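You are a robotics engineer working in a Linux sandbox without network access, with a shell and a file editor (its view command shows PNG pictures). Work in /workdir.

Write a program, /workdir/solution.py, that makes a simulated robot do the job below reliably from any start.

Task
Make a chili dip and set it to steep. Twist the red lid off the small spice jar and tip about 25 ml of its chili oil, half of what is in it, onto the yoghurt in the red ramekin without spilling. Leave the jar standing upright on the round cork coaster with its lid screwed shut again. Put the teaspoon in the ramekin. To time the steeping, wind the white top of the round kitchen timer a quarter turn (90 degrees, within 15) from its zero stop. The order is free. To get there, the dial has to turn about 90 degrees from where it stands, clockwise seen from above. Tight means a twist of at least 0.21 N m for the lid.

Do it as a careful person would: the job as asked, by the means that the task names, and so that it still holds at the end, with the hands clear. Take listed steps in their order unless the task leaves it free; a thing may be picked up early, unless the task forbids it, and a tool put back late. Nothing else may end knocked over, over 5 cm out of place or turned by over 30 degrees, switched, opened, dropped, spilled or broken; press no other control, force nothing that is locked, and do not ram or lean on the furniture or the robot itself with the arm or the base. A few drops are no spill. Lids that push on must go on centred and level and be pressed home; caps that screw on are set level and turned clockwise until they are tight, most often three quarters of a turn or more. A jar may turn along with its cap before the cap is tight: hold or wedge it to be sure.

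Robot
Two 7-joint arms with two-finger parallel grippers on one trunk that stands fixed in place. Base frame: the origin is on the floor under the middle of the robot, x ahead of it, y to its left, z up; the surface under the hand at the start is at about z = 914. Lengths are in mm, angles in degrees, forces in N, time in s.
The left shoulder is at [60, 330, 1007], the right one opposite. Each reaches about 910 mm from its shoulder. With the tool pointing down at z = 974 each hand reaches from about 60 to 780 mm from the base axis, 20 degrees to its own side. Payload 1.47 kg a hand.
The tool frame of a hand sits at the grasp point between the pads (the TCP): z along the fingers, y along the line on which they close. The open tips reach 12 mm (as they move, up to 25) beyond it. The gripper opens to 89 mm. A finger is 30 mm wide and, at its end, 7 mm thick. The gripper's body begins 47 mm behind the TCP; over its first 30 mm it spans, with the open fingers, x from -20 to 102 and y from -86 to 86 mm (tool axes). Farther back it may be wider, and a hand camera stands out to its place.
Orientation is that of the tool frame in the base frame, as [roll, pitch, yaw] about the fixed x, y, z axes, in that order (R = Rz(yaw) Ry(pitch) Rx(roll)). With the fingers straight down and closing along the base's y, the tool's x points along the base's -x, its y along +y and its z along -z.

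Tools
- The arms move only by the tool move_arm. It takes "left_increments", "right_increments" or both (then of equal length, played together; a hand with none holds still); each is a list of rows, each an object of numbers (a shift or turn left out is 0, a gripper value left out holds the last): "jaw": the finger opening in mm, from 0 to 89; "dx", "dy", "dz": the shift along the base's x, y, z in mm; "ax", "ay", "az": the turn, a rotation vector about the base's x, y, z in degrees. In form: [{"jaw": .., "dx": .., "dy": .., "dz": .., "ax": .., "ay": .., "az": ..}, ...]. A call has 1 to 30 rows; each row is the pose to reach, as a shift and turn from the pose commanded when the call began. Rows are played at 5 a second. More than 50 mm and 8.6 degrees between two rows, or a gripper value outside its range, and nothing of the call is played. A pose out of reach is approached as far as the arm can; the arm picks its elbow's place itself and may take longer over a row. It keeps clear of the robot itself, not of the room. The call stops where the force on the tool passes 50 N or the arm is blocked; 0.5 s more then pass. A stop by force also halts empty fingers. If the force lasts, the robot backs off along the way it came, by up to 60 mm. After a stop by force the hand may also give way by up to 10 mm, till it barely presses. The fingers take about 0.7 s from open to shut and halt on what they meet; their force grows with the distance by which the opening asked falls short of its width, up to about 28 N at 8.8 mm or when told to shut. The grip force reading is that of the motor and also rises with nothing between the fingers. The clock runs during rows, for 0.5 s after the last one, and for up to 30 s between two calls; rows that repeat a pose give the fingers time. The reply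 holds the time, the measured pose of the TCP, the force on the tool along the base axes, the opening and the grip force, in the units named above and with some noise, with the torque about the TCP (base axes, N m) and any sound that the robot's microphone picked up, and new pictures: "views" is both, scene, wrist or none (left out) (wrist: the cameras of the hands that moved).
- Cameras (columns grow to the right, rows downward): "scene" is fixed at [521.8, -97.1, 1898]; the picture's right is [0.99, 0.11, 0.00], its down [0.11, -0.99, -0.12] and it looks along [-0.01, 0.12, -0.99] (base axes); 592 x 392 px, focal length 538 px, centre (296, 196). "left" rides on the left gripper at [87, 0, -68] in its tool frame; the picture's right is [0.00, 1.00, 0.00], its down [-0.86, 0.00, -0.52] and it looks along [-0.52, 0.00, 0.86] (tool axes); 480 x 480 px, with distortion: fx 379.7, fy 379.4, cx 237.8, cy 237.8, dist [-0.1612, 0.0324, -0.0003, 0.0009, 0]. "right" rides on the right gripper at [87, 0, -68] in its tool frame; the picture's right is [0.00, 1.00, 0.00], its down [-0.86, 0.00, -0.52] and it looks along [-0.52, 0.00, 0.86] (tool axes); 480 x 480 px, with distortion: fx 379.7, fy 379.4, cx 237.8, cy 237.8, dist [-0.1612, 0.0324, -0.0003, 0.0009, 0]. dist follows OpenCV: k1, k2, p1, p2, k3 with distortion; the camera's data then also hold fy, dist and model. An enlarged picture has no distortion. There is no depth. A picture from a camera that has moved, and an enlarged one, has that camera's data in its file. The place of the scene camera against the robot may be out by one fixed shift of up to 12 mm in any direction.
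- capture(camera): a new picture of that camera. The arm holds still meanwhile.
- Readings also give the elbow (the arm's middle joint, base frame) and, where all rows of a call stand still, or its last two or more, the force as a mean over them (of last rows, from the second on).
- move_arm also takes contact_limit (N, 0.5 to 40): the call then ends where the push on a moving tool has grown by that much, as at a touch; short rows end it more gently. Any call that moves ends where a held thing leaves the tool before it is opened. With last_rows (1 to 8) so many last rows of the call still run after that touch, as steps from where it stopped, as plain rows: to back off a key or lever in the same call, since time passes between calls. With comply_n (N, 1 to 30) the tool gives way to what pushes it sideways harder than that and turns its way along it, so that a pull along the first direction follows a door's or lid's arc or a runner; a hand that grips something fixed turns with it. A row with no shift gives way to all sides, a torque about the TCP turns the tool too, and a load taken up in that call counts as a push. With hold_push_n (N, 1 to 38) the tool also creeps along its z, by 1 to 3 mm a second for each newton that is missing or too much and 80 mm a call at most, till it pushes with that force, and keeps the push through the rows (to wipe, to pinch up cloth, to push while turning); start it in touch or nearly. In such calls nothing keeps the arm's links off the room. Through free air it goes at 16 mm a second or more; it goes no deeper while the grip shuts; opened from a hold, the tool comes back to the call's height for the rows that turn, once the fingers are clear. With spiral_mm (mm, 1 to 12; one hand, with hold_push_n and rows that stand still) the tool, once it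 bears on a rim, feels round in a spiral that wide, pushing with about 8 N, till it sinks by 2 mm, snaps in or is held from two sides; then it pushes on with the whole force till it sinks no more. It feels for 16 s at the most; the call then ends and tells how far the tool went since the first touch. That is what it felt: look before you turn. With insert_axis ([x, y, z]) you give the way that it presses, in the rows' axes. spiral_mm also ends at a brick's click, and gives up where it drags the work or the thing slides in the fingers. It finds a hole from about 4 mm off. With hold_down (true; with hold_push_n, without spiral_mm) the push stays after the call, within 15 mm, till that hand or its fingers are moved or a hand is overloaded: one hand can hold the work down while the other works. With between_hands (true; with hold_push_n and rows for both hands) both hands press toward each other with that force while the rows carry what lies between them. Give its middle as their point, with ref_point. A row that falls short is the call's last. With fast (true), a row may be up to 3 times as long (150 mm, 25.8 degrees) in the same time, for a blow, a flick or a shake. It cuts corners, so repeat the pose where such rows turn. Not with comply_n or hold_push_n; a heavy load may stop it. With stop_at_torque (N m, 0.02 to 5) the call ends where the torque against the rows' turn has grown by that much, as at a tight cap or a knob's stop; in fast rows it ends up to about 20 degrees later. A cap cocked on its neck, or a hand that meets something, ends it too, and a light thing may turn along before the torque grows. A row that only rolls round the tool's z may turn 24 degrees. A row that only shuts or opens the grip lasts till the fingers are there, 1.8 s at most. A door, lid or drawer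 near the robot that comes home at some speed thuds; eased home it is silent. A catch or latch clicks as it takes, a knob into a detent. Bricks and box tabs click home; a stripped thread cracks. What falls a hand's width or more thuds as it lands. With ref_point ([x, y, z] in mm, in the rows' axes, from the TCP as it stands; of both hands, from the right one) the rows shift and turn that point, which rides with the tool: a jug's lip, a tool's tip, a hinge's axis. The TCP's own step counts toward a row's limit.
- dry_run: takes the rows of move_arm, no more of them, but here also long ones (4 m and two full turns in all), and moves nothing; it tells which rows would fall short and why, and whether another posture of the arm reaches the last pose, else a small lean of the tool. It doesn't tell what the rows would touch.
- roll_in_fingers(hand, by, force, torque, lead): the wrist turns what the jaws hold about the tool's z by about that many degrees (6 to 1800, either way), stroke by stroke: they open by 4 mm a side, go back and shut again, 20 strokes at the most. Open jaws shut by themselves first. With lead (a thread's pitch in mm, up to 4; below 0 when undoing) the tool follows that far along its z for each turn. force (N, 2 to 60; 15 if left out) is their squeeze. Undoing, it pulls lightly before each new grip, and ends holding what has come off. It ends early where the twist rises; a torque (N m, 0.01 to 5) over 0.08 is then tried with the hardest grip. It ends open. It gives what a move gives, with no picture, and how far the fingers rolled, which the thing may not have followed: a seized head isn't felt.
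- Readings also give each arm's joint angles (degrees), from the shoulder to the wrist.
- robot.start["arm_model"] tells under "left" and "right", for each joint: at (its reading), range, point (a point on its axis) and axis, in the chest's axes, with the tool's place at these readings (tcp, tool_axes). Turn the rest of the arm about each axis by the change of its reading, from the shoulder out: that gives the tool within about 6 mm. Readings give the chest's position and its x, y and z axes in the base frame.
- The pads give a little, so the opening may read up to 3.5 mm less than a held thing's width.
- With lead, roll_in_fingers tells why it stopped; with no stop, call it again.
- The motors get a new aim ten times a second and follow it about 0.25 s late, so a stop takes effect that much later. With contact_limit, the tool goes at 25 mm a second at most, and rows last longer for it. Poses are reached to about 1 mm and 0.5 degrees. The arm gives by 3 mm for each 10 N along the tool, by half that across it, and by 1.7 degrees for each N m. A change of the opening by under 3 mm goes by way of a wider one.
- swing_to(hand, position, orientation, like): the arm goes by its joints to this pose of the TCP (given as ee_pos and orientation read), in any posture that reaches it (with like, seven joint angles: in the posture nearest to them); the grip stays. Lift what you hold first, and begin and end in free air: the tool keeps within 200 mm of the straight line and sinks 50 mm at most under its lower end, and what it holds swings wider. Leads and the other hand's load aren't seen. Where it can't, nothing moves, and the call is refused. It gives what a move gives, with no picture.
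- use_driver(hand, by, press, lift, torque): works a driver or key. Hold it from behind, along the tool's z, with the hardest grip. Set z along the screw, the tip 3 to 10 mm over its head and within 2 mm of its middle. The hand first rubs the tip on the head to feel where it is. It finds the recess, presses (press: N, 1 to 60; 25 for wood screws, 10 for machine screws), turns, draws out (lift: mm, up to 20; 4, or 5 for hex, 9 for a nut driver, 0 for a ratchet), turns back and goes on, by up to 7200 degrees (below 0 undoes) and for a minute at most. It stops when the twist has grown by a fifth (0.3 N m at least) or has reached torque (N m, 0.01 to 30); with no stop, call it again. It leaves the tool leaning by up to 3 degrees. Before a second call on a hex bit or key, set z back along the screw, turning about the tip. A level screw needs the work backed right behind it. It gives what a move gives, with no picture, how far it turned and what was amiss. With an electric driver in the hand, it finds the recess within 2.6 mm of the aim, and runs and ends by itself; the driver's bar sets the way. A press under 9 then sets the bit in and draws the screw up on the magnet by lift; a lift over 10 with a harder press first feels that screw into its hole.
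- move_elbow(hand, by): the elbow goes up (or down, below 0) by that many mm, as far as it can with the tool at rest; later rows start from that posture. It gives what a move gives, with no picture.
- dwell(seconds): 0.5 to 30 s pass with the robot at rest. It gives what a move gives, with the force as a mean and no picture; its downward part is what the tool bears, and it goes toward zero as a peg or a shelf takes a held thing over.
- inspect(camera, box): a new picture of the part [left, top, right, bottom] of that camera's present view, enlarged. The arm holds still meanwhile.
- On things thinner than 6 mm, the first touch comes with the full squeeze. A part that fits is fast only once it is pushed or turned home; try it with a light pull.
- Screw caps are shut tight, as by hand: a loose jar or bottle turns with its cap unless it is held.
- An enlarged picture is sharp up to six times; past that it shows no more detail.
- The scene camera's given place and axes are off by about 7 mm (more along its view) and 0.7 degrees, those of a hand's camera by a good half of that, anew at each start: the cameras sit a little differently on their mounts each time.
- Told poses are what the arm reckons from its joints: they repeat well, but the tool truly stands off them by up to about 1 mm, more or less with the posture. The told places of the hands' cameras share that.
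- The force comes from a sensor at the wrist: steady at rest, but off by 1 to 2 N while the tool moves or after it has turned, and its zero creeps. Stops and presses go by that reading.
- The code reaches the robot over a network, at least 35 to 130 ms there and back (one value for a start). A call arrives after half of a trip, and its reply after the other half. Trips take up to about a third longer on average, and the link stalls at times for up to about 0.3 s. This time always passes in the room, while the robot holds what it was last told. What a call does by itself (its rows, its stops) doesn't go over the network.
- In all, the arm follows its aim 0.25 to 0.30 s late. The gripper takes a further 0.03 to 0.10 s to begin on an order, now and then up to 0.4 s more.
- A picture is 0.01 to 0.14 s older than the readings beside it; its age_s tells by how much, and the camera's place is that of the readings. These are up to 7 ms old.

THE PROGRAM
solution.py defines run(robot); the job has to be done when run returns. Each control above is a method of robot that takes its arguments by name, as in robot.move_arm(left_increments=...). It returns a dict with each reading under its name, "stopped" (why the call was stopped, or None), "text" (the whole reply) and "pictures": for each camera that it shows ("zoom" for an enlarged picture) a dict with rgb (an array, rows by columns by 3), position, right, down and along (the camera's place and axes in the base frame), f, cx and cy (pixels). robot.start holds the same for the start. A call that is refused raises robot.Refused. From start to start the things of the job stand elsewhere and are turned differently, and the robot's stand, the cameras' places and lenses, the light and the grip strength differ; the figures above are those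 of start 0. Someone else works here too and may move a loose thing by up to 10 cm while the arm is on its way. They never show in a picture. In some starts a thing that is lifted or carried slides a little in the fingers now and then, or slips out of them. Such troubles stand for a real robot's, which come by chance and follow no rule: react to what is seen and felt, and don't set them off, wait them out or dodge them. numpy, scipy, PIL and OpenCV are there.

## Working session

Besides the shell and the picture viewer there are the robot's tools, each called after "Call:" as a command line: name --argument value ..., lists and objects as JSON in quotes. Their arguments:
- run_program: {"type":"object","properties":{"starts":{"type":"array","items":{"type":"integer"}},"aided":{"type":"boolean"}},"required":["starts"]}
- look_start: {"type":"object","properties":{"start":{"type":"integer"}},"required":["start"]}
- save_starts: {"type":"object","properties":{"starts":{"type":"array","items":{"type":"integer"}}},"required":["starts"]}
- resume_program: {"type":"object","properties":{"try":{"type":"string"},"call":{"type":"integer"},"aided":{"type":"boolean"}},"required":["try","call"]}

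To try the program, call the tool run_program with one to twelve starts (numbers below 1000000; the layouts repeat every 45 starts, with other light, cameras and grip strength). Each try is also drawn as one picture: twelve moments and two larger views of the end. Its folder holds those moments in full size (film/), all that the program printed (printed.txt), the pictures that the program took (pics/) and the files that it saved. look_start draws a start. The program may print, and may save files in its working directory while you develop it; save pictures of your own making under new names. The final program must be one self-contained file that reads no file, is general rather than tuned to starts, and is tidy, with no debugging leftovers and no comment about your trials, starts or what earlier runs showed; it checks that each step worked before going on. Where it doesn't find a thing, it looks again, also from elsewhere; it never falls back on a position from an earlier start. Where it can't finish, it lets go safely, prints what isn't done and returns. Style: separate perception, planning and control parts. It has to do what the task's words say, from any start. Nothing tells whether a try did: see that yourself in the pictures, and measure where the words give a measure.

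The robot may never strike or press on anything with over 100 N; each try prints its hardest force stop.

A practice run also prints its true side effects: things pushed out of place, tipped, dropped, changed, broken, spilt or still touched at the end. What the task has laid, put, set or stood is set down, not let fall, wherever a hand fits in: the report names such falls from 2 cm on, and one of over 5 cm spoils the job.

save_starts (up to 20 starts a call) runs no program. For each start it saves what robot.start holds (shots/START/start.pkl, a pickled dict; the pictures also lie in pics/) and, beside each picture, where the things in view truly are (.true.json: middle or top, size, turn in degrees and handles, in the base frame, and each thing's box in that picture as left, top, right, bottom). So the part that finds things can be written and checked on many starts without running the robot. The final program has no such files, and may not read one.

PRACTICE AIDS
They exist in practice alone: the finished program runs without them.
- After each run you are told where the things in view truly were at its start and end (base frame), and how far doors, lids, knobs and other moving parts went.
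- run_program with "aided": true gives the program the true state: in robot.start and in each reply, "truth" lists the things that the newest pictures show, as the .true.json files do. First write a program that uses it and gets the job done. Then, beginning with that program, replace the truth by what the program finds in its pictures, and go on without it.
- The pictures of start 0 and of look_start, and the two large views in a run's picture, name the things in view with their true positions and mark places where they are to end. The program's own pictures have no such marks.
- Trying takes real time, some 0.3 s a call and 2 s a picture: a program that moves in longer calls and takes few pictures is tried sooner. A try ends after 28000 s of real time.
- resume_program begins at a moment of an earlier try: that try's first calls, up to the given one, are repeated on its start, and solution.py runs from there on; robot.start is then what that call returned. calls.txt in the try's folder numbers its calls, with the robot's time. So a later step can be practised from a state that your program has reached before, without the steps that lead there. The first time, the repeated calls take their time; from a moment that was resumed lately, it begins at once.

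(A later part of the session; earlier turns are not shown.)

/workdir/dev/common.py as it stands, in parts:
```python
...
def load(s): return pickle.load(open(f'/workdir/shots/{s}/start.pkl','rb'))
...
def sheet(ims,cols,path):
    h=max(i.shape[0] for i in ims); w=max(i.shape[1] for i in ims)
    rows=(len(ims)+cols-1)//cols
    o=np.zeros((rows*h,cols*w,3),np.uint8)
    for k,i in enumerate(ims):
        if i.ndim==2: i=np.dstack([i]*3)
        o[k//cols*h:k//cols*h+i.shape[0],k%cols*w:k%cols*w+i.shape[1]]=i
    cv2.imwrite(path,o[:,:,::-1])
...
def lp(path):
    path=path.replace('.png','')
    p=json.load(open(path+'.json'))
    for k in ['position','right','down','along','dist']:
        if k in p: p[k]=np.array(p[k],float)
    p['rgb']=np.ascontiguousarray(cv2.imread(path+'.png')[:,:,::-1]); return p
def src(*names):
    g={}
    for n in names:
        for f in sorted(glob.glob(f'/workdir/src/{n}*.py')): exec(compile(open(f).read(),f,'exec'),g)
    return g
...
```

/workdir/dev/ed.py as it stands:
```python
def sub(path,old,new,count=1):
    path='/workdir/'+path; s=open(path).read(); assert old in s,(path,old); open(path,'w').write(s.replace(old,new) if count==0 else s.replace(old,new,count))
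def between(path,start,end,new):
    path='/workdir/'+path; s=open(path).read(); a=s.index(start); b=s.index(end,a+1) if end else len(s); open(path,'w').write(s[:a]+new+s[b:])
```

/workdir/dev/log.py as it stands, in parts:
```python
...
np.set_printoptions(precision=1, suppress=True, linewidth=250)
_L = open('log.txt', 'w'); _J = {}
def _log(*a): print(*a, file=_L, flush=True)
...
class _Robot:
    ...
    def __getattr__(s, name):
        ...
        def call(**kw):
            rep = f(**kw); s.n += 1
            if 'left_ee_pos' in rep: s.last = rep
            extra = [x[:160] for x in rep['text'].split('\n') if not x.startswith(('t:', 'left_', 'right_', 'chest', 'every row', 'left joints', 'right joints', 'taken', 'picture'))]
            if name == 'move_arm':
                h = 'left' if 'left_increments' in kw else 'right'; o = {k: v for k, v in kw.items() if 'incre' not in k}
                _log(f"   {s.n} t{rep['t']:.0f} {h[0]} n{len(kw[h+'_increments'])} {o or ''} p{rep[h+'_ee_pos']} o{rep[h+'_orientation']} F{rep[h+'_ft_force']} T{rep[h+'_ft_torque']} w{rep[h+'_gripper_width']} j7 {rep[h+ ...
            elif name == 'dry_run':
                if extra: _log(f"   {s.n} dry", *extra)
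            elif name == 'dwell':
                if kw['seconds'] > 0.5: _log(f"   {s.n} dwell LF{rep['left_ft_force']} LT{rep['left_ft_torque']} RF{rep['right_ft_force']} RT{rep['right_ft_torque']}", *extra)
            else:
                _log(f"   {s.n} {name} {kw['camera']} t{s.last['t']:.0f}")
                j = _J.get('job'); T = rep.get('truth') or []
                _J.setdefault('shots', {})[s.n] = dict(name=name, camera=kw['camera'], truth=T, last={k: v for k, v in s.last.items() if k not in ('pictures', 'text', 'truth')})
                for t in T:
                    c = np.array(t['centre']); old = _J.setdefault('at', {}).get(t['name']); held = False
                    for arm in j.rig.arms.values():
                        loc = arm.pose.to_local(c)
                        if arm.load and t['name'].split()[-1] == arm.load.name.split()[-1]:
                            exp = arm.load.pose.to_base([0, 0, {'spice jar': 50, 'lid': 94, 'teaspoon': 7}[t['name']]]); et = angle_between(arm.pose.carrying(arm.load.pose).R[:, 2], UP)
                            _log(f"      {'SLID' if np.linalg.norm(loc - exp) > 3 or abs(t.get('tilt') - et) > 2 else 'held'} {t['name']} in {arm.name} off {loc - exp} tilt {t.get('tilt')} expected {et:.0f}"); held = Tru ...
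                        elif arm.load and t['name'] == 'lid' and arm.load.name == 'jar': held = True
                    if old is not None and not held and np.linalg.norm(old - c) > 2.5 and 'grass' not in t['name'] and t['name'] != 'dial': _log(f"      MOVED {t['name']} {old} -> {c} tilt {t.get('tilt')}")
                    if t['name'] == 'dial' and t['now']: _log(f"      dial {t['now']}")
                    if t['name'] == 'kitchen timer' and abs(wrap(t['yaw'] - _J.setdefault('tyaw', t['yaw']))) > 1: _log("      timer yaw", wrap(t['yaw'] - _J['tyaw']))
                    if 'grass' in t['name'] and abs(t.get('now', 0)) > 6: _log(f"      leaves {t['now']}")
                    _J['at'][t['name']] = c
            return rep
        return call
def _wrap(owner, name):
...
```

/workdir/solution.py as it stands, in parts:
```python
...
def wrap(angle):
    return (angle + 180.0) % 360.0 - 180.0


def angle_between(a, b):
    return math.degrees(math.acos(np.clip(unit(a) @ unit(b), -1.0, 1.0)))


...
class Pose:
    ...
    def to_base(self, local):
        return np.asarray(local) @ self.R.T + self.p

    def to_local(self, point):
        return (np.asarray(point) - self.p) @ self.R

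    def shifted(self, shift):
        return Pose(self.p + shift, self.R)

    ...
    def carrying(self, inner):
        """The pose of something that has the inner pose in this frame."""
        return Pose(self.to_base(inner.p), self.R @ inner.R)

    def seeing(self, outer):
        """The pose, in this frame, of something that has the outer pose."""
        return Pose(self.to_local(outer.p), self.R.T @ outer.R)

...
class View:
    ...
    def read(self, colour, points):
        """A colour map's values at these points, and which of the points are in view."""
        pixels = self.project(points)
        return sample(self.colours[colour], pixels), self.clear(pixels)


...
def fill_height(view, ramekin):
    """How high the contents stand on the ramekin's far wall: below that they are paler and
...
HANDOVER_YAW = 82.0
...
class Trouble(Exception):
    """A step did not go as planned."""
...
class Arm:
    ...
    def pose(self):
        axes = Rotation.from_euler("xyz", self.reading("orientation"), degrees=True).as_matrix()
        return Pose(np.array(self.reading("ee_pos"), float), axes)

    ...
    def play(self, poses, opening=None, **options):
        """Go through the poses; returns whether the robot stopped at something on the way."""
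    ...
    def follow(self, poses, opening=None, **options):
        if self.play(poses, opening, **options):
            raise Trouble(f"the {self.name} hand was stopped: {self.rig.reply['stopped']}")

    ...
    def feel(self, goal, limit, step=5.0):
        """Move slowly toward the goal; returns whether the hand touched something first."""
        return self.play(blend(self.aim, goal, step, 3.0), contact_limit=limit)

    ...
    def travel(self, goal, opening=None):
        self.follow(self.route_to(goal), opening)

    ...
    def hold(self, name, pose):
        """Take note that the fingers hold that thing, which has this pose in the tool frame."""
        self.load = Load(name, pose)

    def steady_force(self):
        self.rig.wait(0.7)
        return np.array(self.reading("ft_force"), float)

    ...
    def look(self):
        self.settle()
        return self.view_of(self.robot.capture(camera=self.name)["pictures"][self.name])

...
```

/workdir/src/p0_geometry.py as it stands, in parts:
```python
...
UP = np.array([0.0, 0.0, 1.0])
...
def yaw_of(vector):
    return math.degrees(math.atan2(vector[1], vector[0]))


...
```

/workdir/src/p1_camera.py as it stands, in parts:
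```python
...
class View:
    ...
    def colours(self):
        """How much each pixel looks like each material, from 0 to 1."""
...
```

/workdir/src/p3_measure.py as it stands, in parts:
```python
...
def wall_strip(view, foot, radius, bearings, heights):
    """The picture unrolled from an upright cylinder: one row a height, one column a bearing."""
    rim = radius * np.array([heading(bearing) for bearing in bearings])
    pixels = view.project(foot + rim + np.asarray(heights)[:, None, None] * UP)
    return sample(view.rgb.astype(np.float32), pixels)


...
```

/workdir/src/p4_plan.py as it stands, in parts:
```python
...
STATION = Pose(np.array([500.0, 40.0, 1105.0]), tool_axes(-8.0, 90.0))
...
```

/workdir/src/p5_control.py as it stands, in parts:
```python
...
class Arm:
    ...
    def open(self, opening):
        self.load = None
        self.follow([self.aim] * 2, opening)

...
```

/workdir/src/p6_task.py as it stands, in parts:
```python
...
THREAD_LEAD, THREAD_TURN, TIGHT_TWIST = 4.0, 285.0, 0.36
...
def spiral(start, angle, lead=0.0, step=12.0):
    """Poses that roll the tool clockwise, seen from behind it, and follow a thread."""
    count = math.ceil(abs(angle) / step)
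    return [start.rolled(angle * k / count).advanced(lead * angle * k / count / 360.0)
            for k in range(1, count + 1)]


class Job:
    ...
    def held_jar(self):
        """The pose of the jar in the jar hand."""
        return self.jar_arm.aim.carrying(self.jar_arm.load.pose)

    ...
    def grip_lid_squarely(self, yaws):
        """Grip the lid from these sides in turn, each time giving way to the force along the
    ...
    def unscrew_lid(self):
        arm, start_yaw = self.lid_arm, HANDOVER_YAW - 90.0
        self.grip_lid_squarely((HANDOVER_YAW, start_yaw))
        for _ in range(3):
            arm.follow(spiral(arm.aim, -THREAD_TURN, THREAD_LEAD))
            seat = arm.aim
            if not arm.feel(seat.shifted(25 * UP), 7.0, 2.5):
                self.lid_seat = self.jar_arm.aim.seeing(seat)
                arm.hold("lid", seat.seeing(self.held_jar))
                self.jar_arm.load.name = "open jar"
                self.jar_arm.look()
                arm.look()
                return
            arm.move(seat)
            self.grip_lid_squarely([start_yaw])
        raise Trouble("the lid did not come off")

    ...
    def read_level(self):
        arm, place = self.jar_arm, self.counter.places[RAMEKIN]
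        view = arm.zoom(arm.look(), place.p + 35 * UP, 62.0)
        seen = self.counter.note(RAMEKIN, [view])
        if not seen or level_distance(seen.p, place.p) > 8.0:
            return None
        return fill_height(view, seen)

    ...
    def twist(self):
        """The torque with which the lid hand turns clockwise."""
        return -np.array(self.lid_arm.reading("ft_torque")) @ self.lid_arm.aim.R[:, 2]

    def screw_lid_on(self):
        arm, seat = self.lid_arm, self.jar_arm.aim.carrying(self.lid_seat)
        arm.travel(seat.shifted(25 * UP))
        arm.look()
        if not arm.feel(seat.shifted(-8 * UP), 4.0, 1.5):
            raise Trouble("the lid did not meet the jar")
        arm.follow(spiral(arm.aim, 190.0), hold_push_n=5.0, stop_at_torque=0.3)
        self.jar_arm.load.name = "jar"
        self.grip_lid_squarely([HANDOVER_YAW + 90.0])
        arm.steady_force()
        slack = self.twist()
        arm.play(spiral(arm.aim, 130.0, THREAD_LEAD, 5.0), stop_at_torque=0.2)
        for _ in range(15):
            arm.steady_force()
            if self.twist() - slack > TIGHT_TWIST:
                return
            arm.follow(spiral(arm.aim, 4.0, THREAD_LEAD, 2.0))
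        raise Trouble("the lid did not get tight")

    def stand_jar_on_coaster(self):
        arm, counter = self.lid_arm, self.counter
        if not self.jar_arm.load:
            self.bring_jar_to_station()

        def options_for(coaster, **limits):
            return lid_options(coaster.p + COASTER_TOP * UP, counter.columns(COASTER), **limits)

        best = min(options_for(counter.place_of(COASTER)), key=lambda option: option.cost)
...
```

View /workdir/view/a.png

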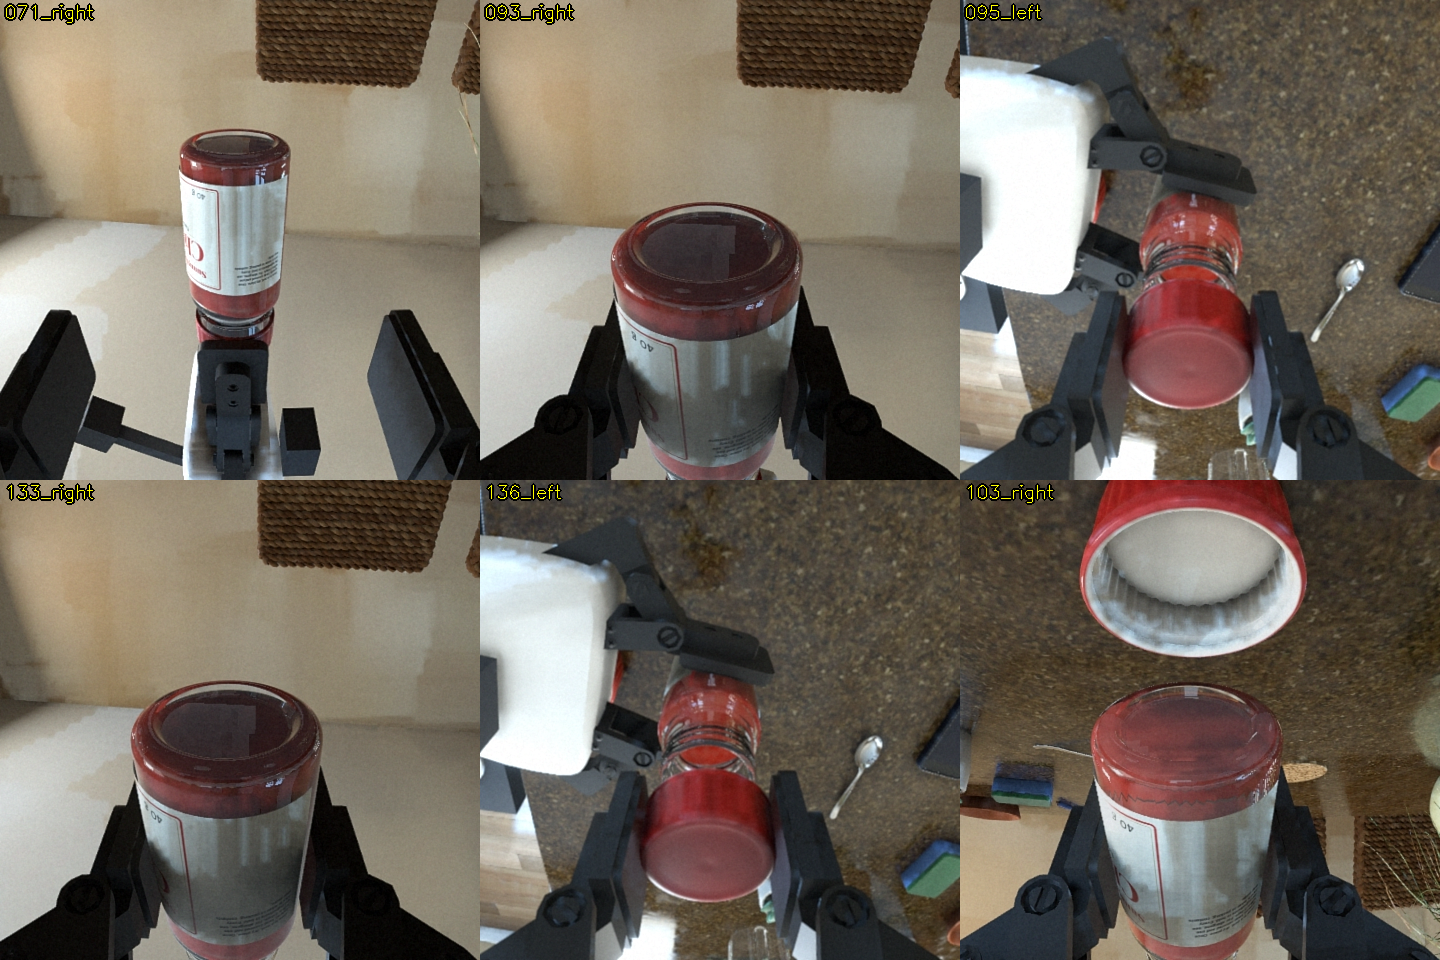

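```bash
cd /workdir/dev; cat > hd.py <<'E'
# in-hand data: (run, n, view, truth dict, last readings)
from common import *
import re
def shots(run,G):
    D=pickle.load(open(run+'/dev.pkl','rb'))
    files=sorted(f for f in glob.glob(run+'/pics/*.png') if not os.path.basename(f).startswith('000'))
    out=[]
    for f,(n,s) in zip(files,sorted(D['shots'].items())):
        m,t=D['optics'][s['camera']]
        v=G['View'](lp(f),s['camera'],m,t); v.file=f
        out.append((n,v,{t['name']:t for t in s['truth']},s['last'],s))
    return out
def pose_of(G,last,h):
    from scipy.spatial.transform import Rotation
    return G['Pose'](np.array(last[h+'_ee_pos']),Rotation.from_euler('xyz',last[h+'_orientation'],degrees=True).as_matrix())
E
python3 - <<'E'
from hd import *
G=src('p0','p1','p2','p3','p4','p5'); globals().update({k:v for k,v in G.items() if not k.startswith('__')})
print([r for r in sorted(glob.glob('/workdir/runs/01*')) if os.path.exists(r+'/dev.pkl')])
S=shots('/workdir/runs/017_start20',G)
for n,v,T,last,s in S[14:17]: print(n,v.file,T.get('spice jar'),T.get('lid'))
ims=[]
for run in ['017_start20','017_start4','017_start8','017_start9','016_start0','017_start43']:
  for n,v,T,last,s in shots('/workdir/runs/'+run,G):
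    P=pose_of(G,last,'right')
    if v.camera=='right' and s['name']=='capture' and np.linalg.norm(P.p-STATION.p)<3 and 'spice jar' in T:
        c=np.array(T['spice jar']['centre'])-50*UP
        hs=np.arange(0,75,0.2); st=wall_strip(v,c,21.5,yaw_of(v.position-c)+np.arange(-40,40,1.),hs)
        w=np.median(np.log((st[...,0]+8)/(st[...,1]+8)),1); d=ndimage.gaussian_filter1d(w,2,order=1)
        print(run,n,c,hs[d.argmin()],hs[d.argmax()])
        ims.append(np.hstack([v.rgb[::2,::2],np.dstack([v.colours['red'][::2,::2]*255]*3).astype(np.uint8)]))
sheet(ims,3,'/workdir/view/a.png')
E
```

```text
['/workdir/runs/014_start0', '/workdir/runs/015_start0', '/workdir/runs/016_start0', '/workdir/runs/017_start1', '/workdir/runs/017_start20', '/workdir/runs/017_start25', '/workdir/runs/017_start39', '/workdir/runs/017_start4', '/workdir/runs/017_start43', '/workdir/runs/017_start8', '/workdir/runs/017_start9']
56 /workdir/runs/017_start20/pics/071_right.png {'name': 'spice jar', 'centre': [504.0, 40.0, 1110.0], 'size': [43.0, 43.0, 100.0], 'yaw': -31.0, 'tilt': 1, 'foot_top_z': [1059.0, 1160.0]} {'name': 'lid', 'centre': [503.0, 40.0, 1154.0], 'size': [39.0, 39.0, 18.0], 'yaw': -31.0, 'tilt': 1, 'foot_top_z': [1145.0, 1164.0]}
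74 /workdir/runs/017_start20/pics/093_right.png {'name': 'spice jar', 'centre': [504.0, 39.0, 1110.0], 'size': [43.0, 43.0, 100.0], 'yaw': -31.0, 'tilt': 1, 'foot_top_z': [1060.0, 1160.0]} {'name': 'lid', 'centre': [503.0, 40.0, 1183.0], 'size': [39.0, 39.0, 18.0], 'yaw': -106.0, 'tilt': 1, 'foot_top_z': [1174.0, 1192.0]}
76 /workdir/runs/017_start20/pics/095_left.png {'name': 'spice jar', 'centre': [504.0, 39.0, 1110.0], 'size': [43.0, 43.0, 100.0], 'yaw': -31.0, 'tilt': 1, 'foot_top_z': [1060.0, 1160.0]} {'name': 'lid', 'centre': [503.0, 40.0, 1183.0], 'size': [39.0, 39.0, 18.0], 'yaw': -106.0, 'tilt': 1, 'foot_top_z': [1174.0, 1192.0]}
017_start20 74 [ 504.   39. 1060.] 2.0 3.2
017_start20 107 [ 503.   39. 1060.] 9.600000000000001 2.6
017_start4 74 [ 503.   39. 1059.] 3.0 4.2
017_start4 107 [ 502.   40. 1060.] 2.4000000000000004 3.8000000000000003
017_start8 74 [ 503.   39. 1060.] 10.0 2.6
017_start8 107 [ 504.   38. 1060.] 0.8 2.4000000000000004
017_start9 75 [ 503.   40. 1060.] 10.4 2.6
017_start9 108 [ 504.   40. 1060.] 10.4 2.6
016_start0 75 [ 503.   39. 1060.] 9.8 2.6
016_start0 108 [ 504.   39. 1060.] 10.8 3.4000000000000004
017_start43 72 [ 505.   39. 1049.] 3.8000000000000003 4.800000000000001
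```

View /workdir/view/a.png

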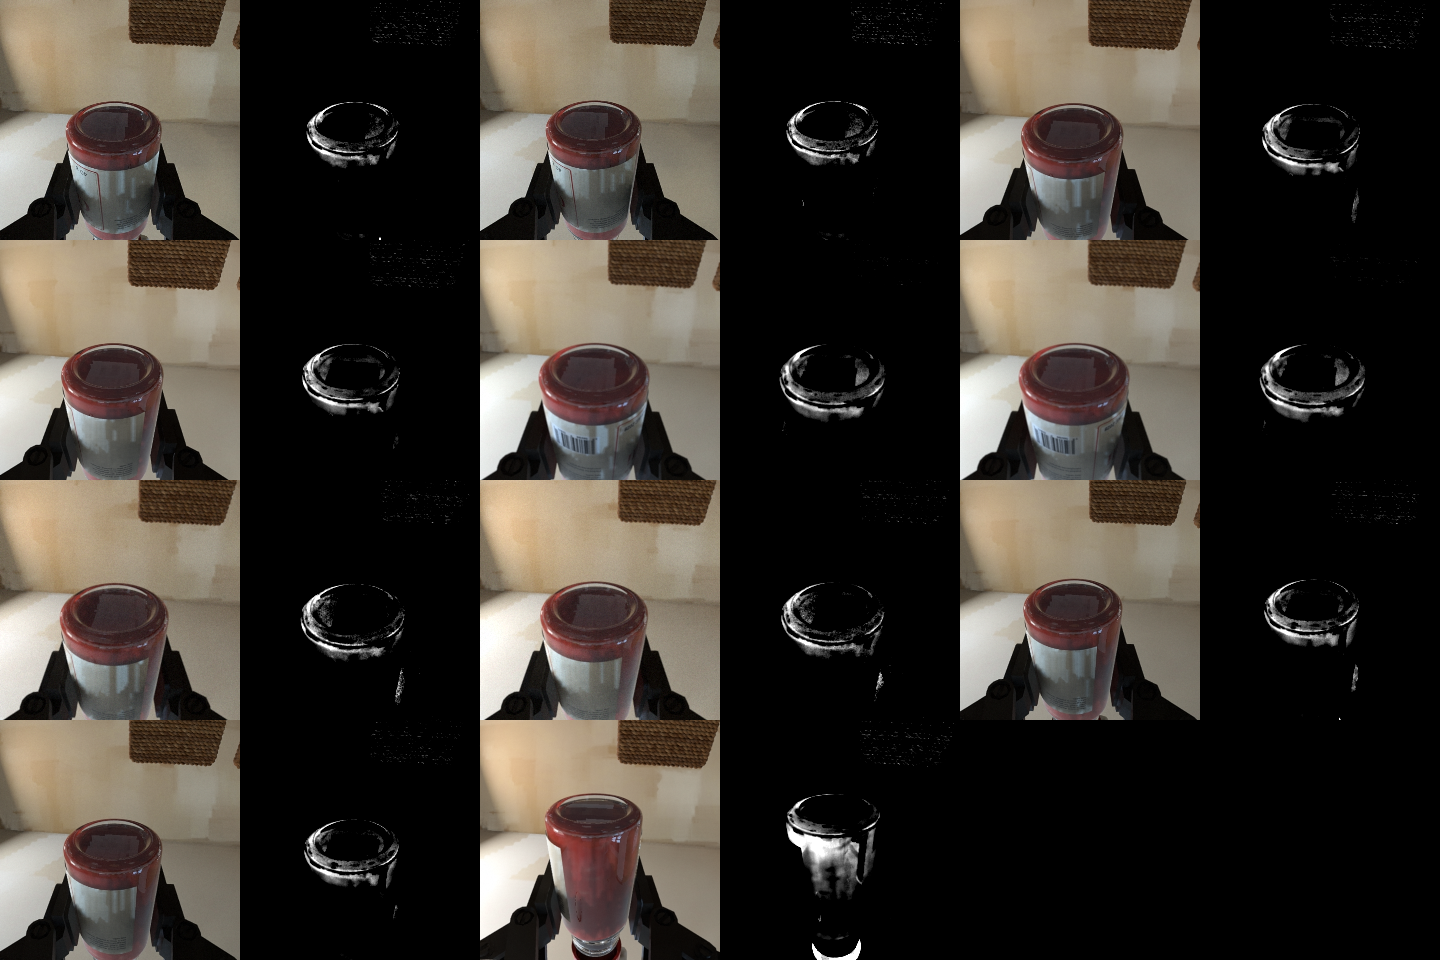

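```bash
cd /workdir/dev; cat ed.py; cat build.sh; python3 - <<'E'
from ed import *
between('src/p6_task.py','    def screw_lid_on(self):','    def stand_jar_on_coaster','''    def seat_lid(self):
        """Lower the lid over the neck and press it home, feeling round if it bears on the rim."""
        arm, seat = self.lid_arm, self.jar_arm.aim.carrying(self.lid_seat)
        arm.travel(seat.shifted(25 * UP))
        arm.look()
        arm.feel(seat, 4.0, 1.5)
        arm.play([arm.aim] * 12, hold_push_n=6.0)
        if arm.aim.p[2] > seat.p[2] + 5.0:
            arm.play([arm.aim] * 3, hold_push_n=9.0, spiral_mm=5.0)

    def tighten_lid(self):
        """Turn the lid, stroke by stroke, until it takes the full twist."""
        arm = self.lid_arm
        for _ in range(3):
            self.grip_lid_squarely([HANDOVER_YAW + 90.0])
            arm.steady_force()
            slack = self.twist()
            if not arm.play(spiral(arm.aim, 145.0, THREAD_LEAD, 5.0), stop_at_torque=0.2):
                continue
            for _ in range(8):
                arm.steady_force()
                if self.twist() - slack > TIGHT_TWIST:
                    return
                arm.follow(spiral(arm.aim, 4.0, THREAD_LEAD, 2.0))
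        raise Trouble("the lid did not get tight")

    def screw_lid_on(self):
        self.seat_lid()
        self.lid_arm.follow(spiral(self.lid_arm.aim, 190.0), hold_push_n=5.0, stop_at_torque=0.3)
        self.jar_arm.load.name = "jar"
        self.tighten_lid()

''')
sub('src/p6_task.py','arm.hold("lid", seat.seeing(self.held_jar))','arm.hold("lid", seat.seeing(self.held_jar.shifted(3 * UP)))')
sub('src/p6_task.py','''            return None
        return fill_height(view, seen)''','''            raise Trouble("the ramekin is not where it was")
        return fill_height(view, seen)''')
# logger: truth on every reply
s=open('/workdir/dev/log.py').read()
a=s.index("                j = _J.get('job')"); b=s.index("            return rep\n")
new='''                _J.setdefault('shots', {})[s.n] = dict(name=name, camera=kw['camera'], truth=rep.get('truth') or [], last={k: v for k, v in s.last.items() if k not in ('pictures', 'text', 'truth')}, loads={a.name: a.load and (a.load.name, a.load.pose.p, a.load.pose.R) for a in _J['job'].rig.arms.values()})
            if name != 'dry_run':
                j = _J.get('job'); T = rep.get('truth') or []
                if name in ('move_arm', 'dwell'):
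                    _J['tn'] = _J.get('tn', 0) + bool(T)
                    if s.n == 60: _log('truth in moves', _J['tn'], [t['name'] for t in T])
                    if name == 'dwell' or not _EVERY: T = []
                    elif T is not None and any(a.load for a in j.rig.arms.values()) and len(kw[h+'_increments']) > 5: T = s.r.capture(camera='scene').get('truth') or []; _J.setdefault('shots', {})[s.n + 0.5] = None
                    else: T = []
                for t in T:
                    c = np.array(t['centre']); old = _J.setdefault('at', {}).get(t['name']); held = False
                    for arm in j.rig.arms.values():
                        P = Pose(np.array(s.last[arm.name + '_ee_pos']), Rotation.from_euler('xyz', s.last[arm.name + '_orientation'], degrees=True).as_matrix())
                        loc = P.to_local(c)
                        if arm.load and t['name'].split()[-1] == arm.load.name.split()[-1]:
                            exp = arm.load.pose.to_base([0, 0, {'spice jar': 50, 'lid': 94, 'teaspoon': 7}[t['name']]]); et = angle_between(P.carrying(arm.load.pose).R[:, 2], UP)
                            _log(f"      {'SLID' if np.linalg.norm(loc - exp) > 2.5 or abs(t.get('tilt') - et) > 2 else 'held'} {t['name']} in {arm.name} off {loc - exp} tilt {t.get('tilt')} expected {et:.0f}"); held = True
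                        elif arm.load and t['name'] == 'lid' and arm.load.name == 'jar': held = True
                    if old is not None and not held and np.linalg.norm(old - c) > 2.5 and 'grass' not in t['name'] and t['name'] != 'dial': _log(f"      MOVED {t['name']} {old} -> {c} tilt {t.get('tilt')}")
                    if t['name'] == 'dial' and t.get('now'): _log(f"      dial {t['now']}")
                    if t['name'] == 'kitchen timer' and abs(wrap(t['yaw'] - _J.setdefault('tyaw', t['yaw']))) > 1: _log("      timer yaw", wrap(t['yaw'] - _J['tyaw']))
                    if 'grass' in t['name'] and abs(t.get('now', 0)) > 6: _log(f"      leaves {t['now']}")
                    _J['at'][t['name']] = c
'''
s=s[:a]+new+s[b:]
s=s.replace("_L = open('log.txt', 'w');","_EVERY = True; _L = open('log.txt', 'w');")
open('/workdir/dev/log.py','w').write(s)
E
sed -i "s/    for f,(n,s) in zip(files,sorted(D\['shots'\].items())):/    for f,(n,s) in zip(files,sorted(D['shots'].items())):\n        if s is None: continue/" hd.py; ./build.sh; python3 -c "import ast;ast.parse(open('/workdir/solution.py').read())"
```

```text
def sub(path,old,new,count=1):
    path='/workdir/'+path; s=open(path).read(); assert old in s,(path,old); open(path,'w').write(s.replace(old,new) if count==0 else s.replace(old,new,count))
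def between(path,start,end,new):
    path='/workdir/'+path; s=open(path).read(); a=s.index(start); b=s.index(end,a+1) if end else len(s); open(path,'w').write(s[:a]+new+s[b:])
#!/bin/bash
cd /workdir; cat src/p*.py > solution.py; [ "$1" = final ] || cat dev/log.py "$@" >> solution.py; python3 -c "import solution"
```

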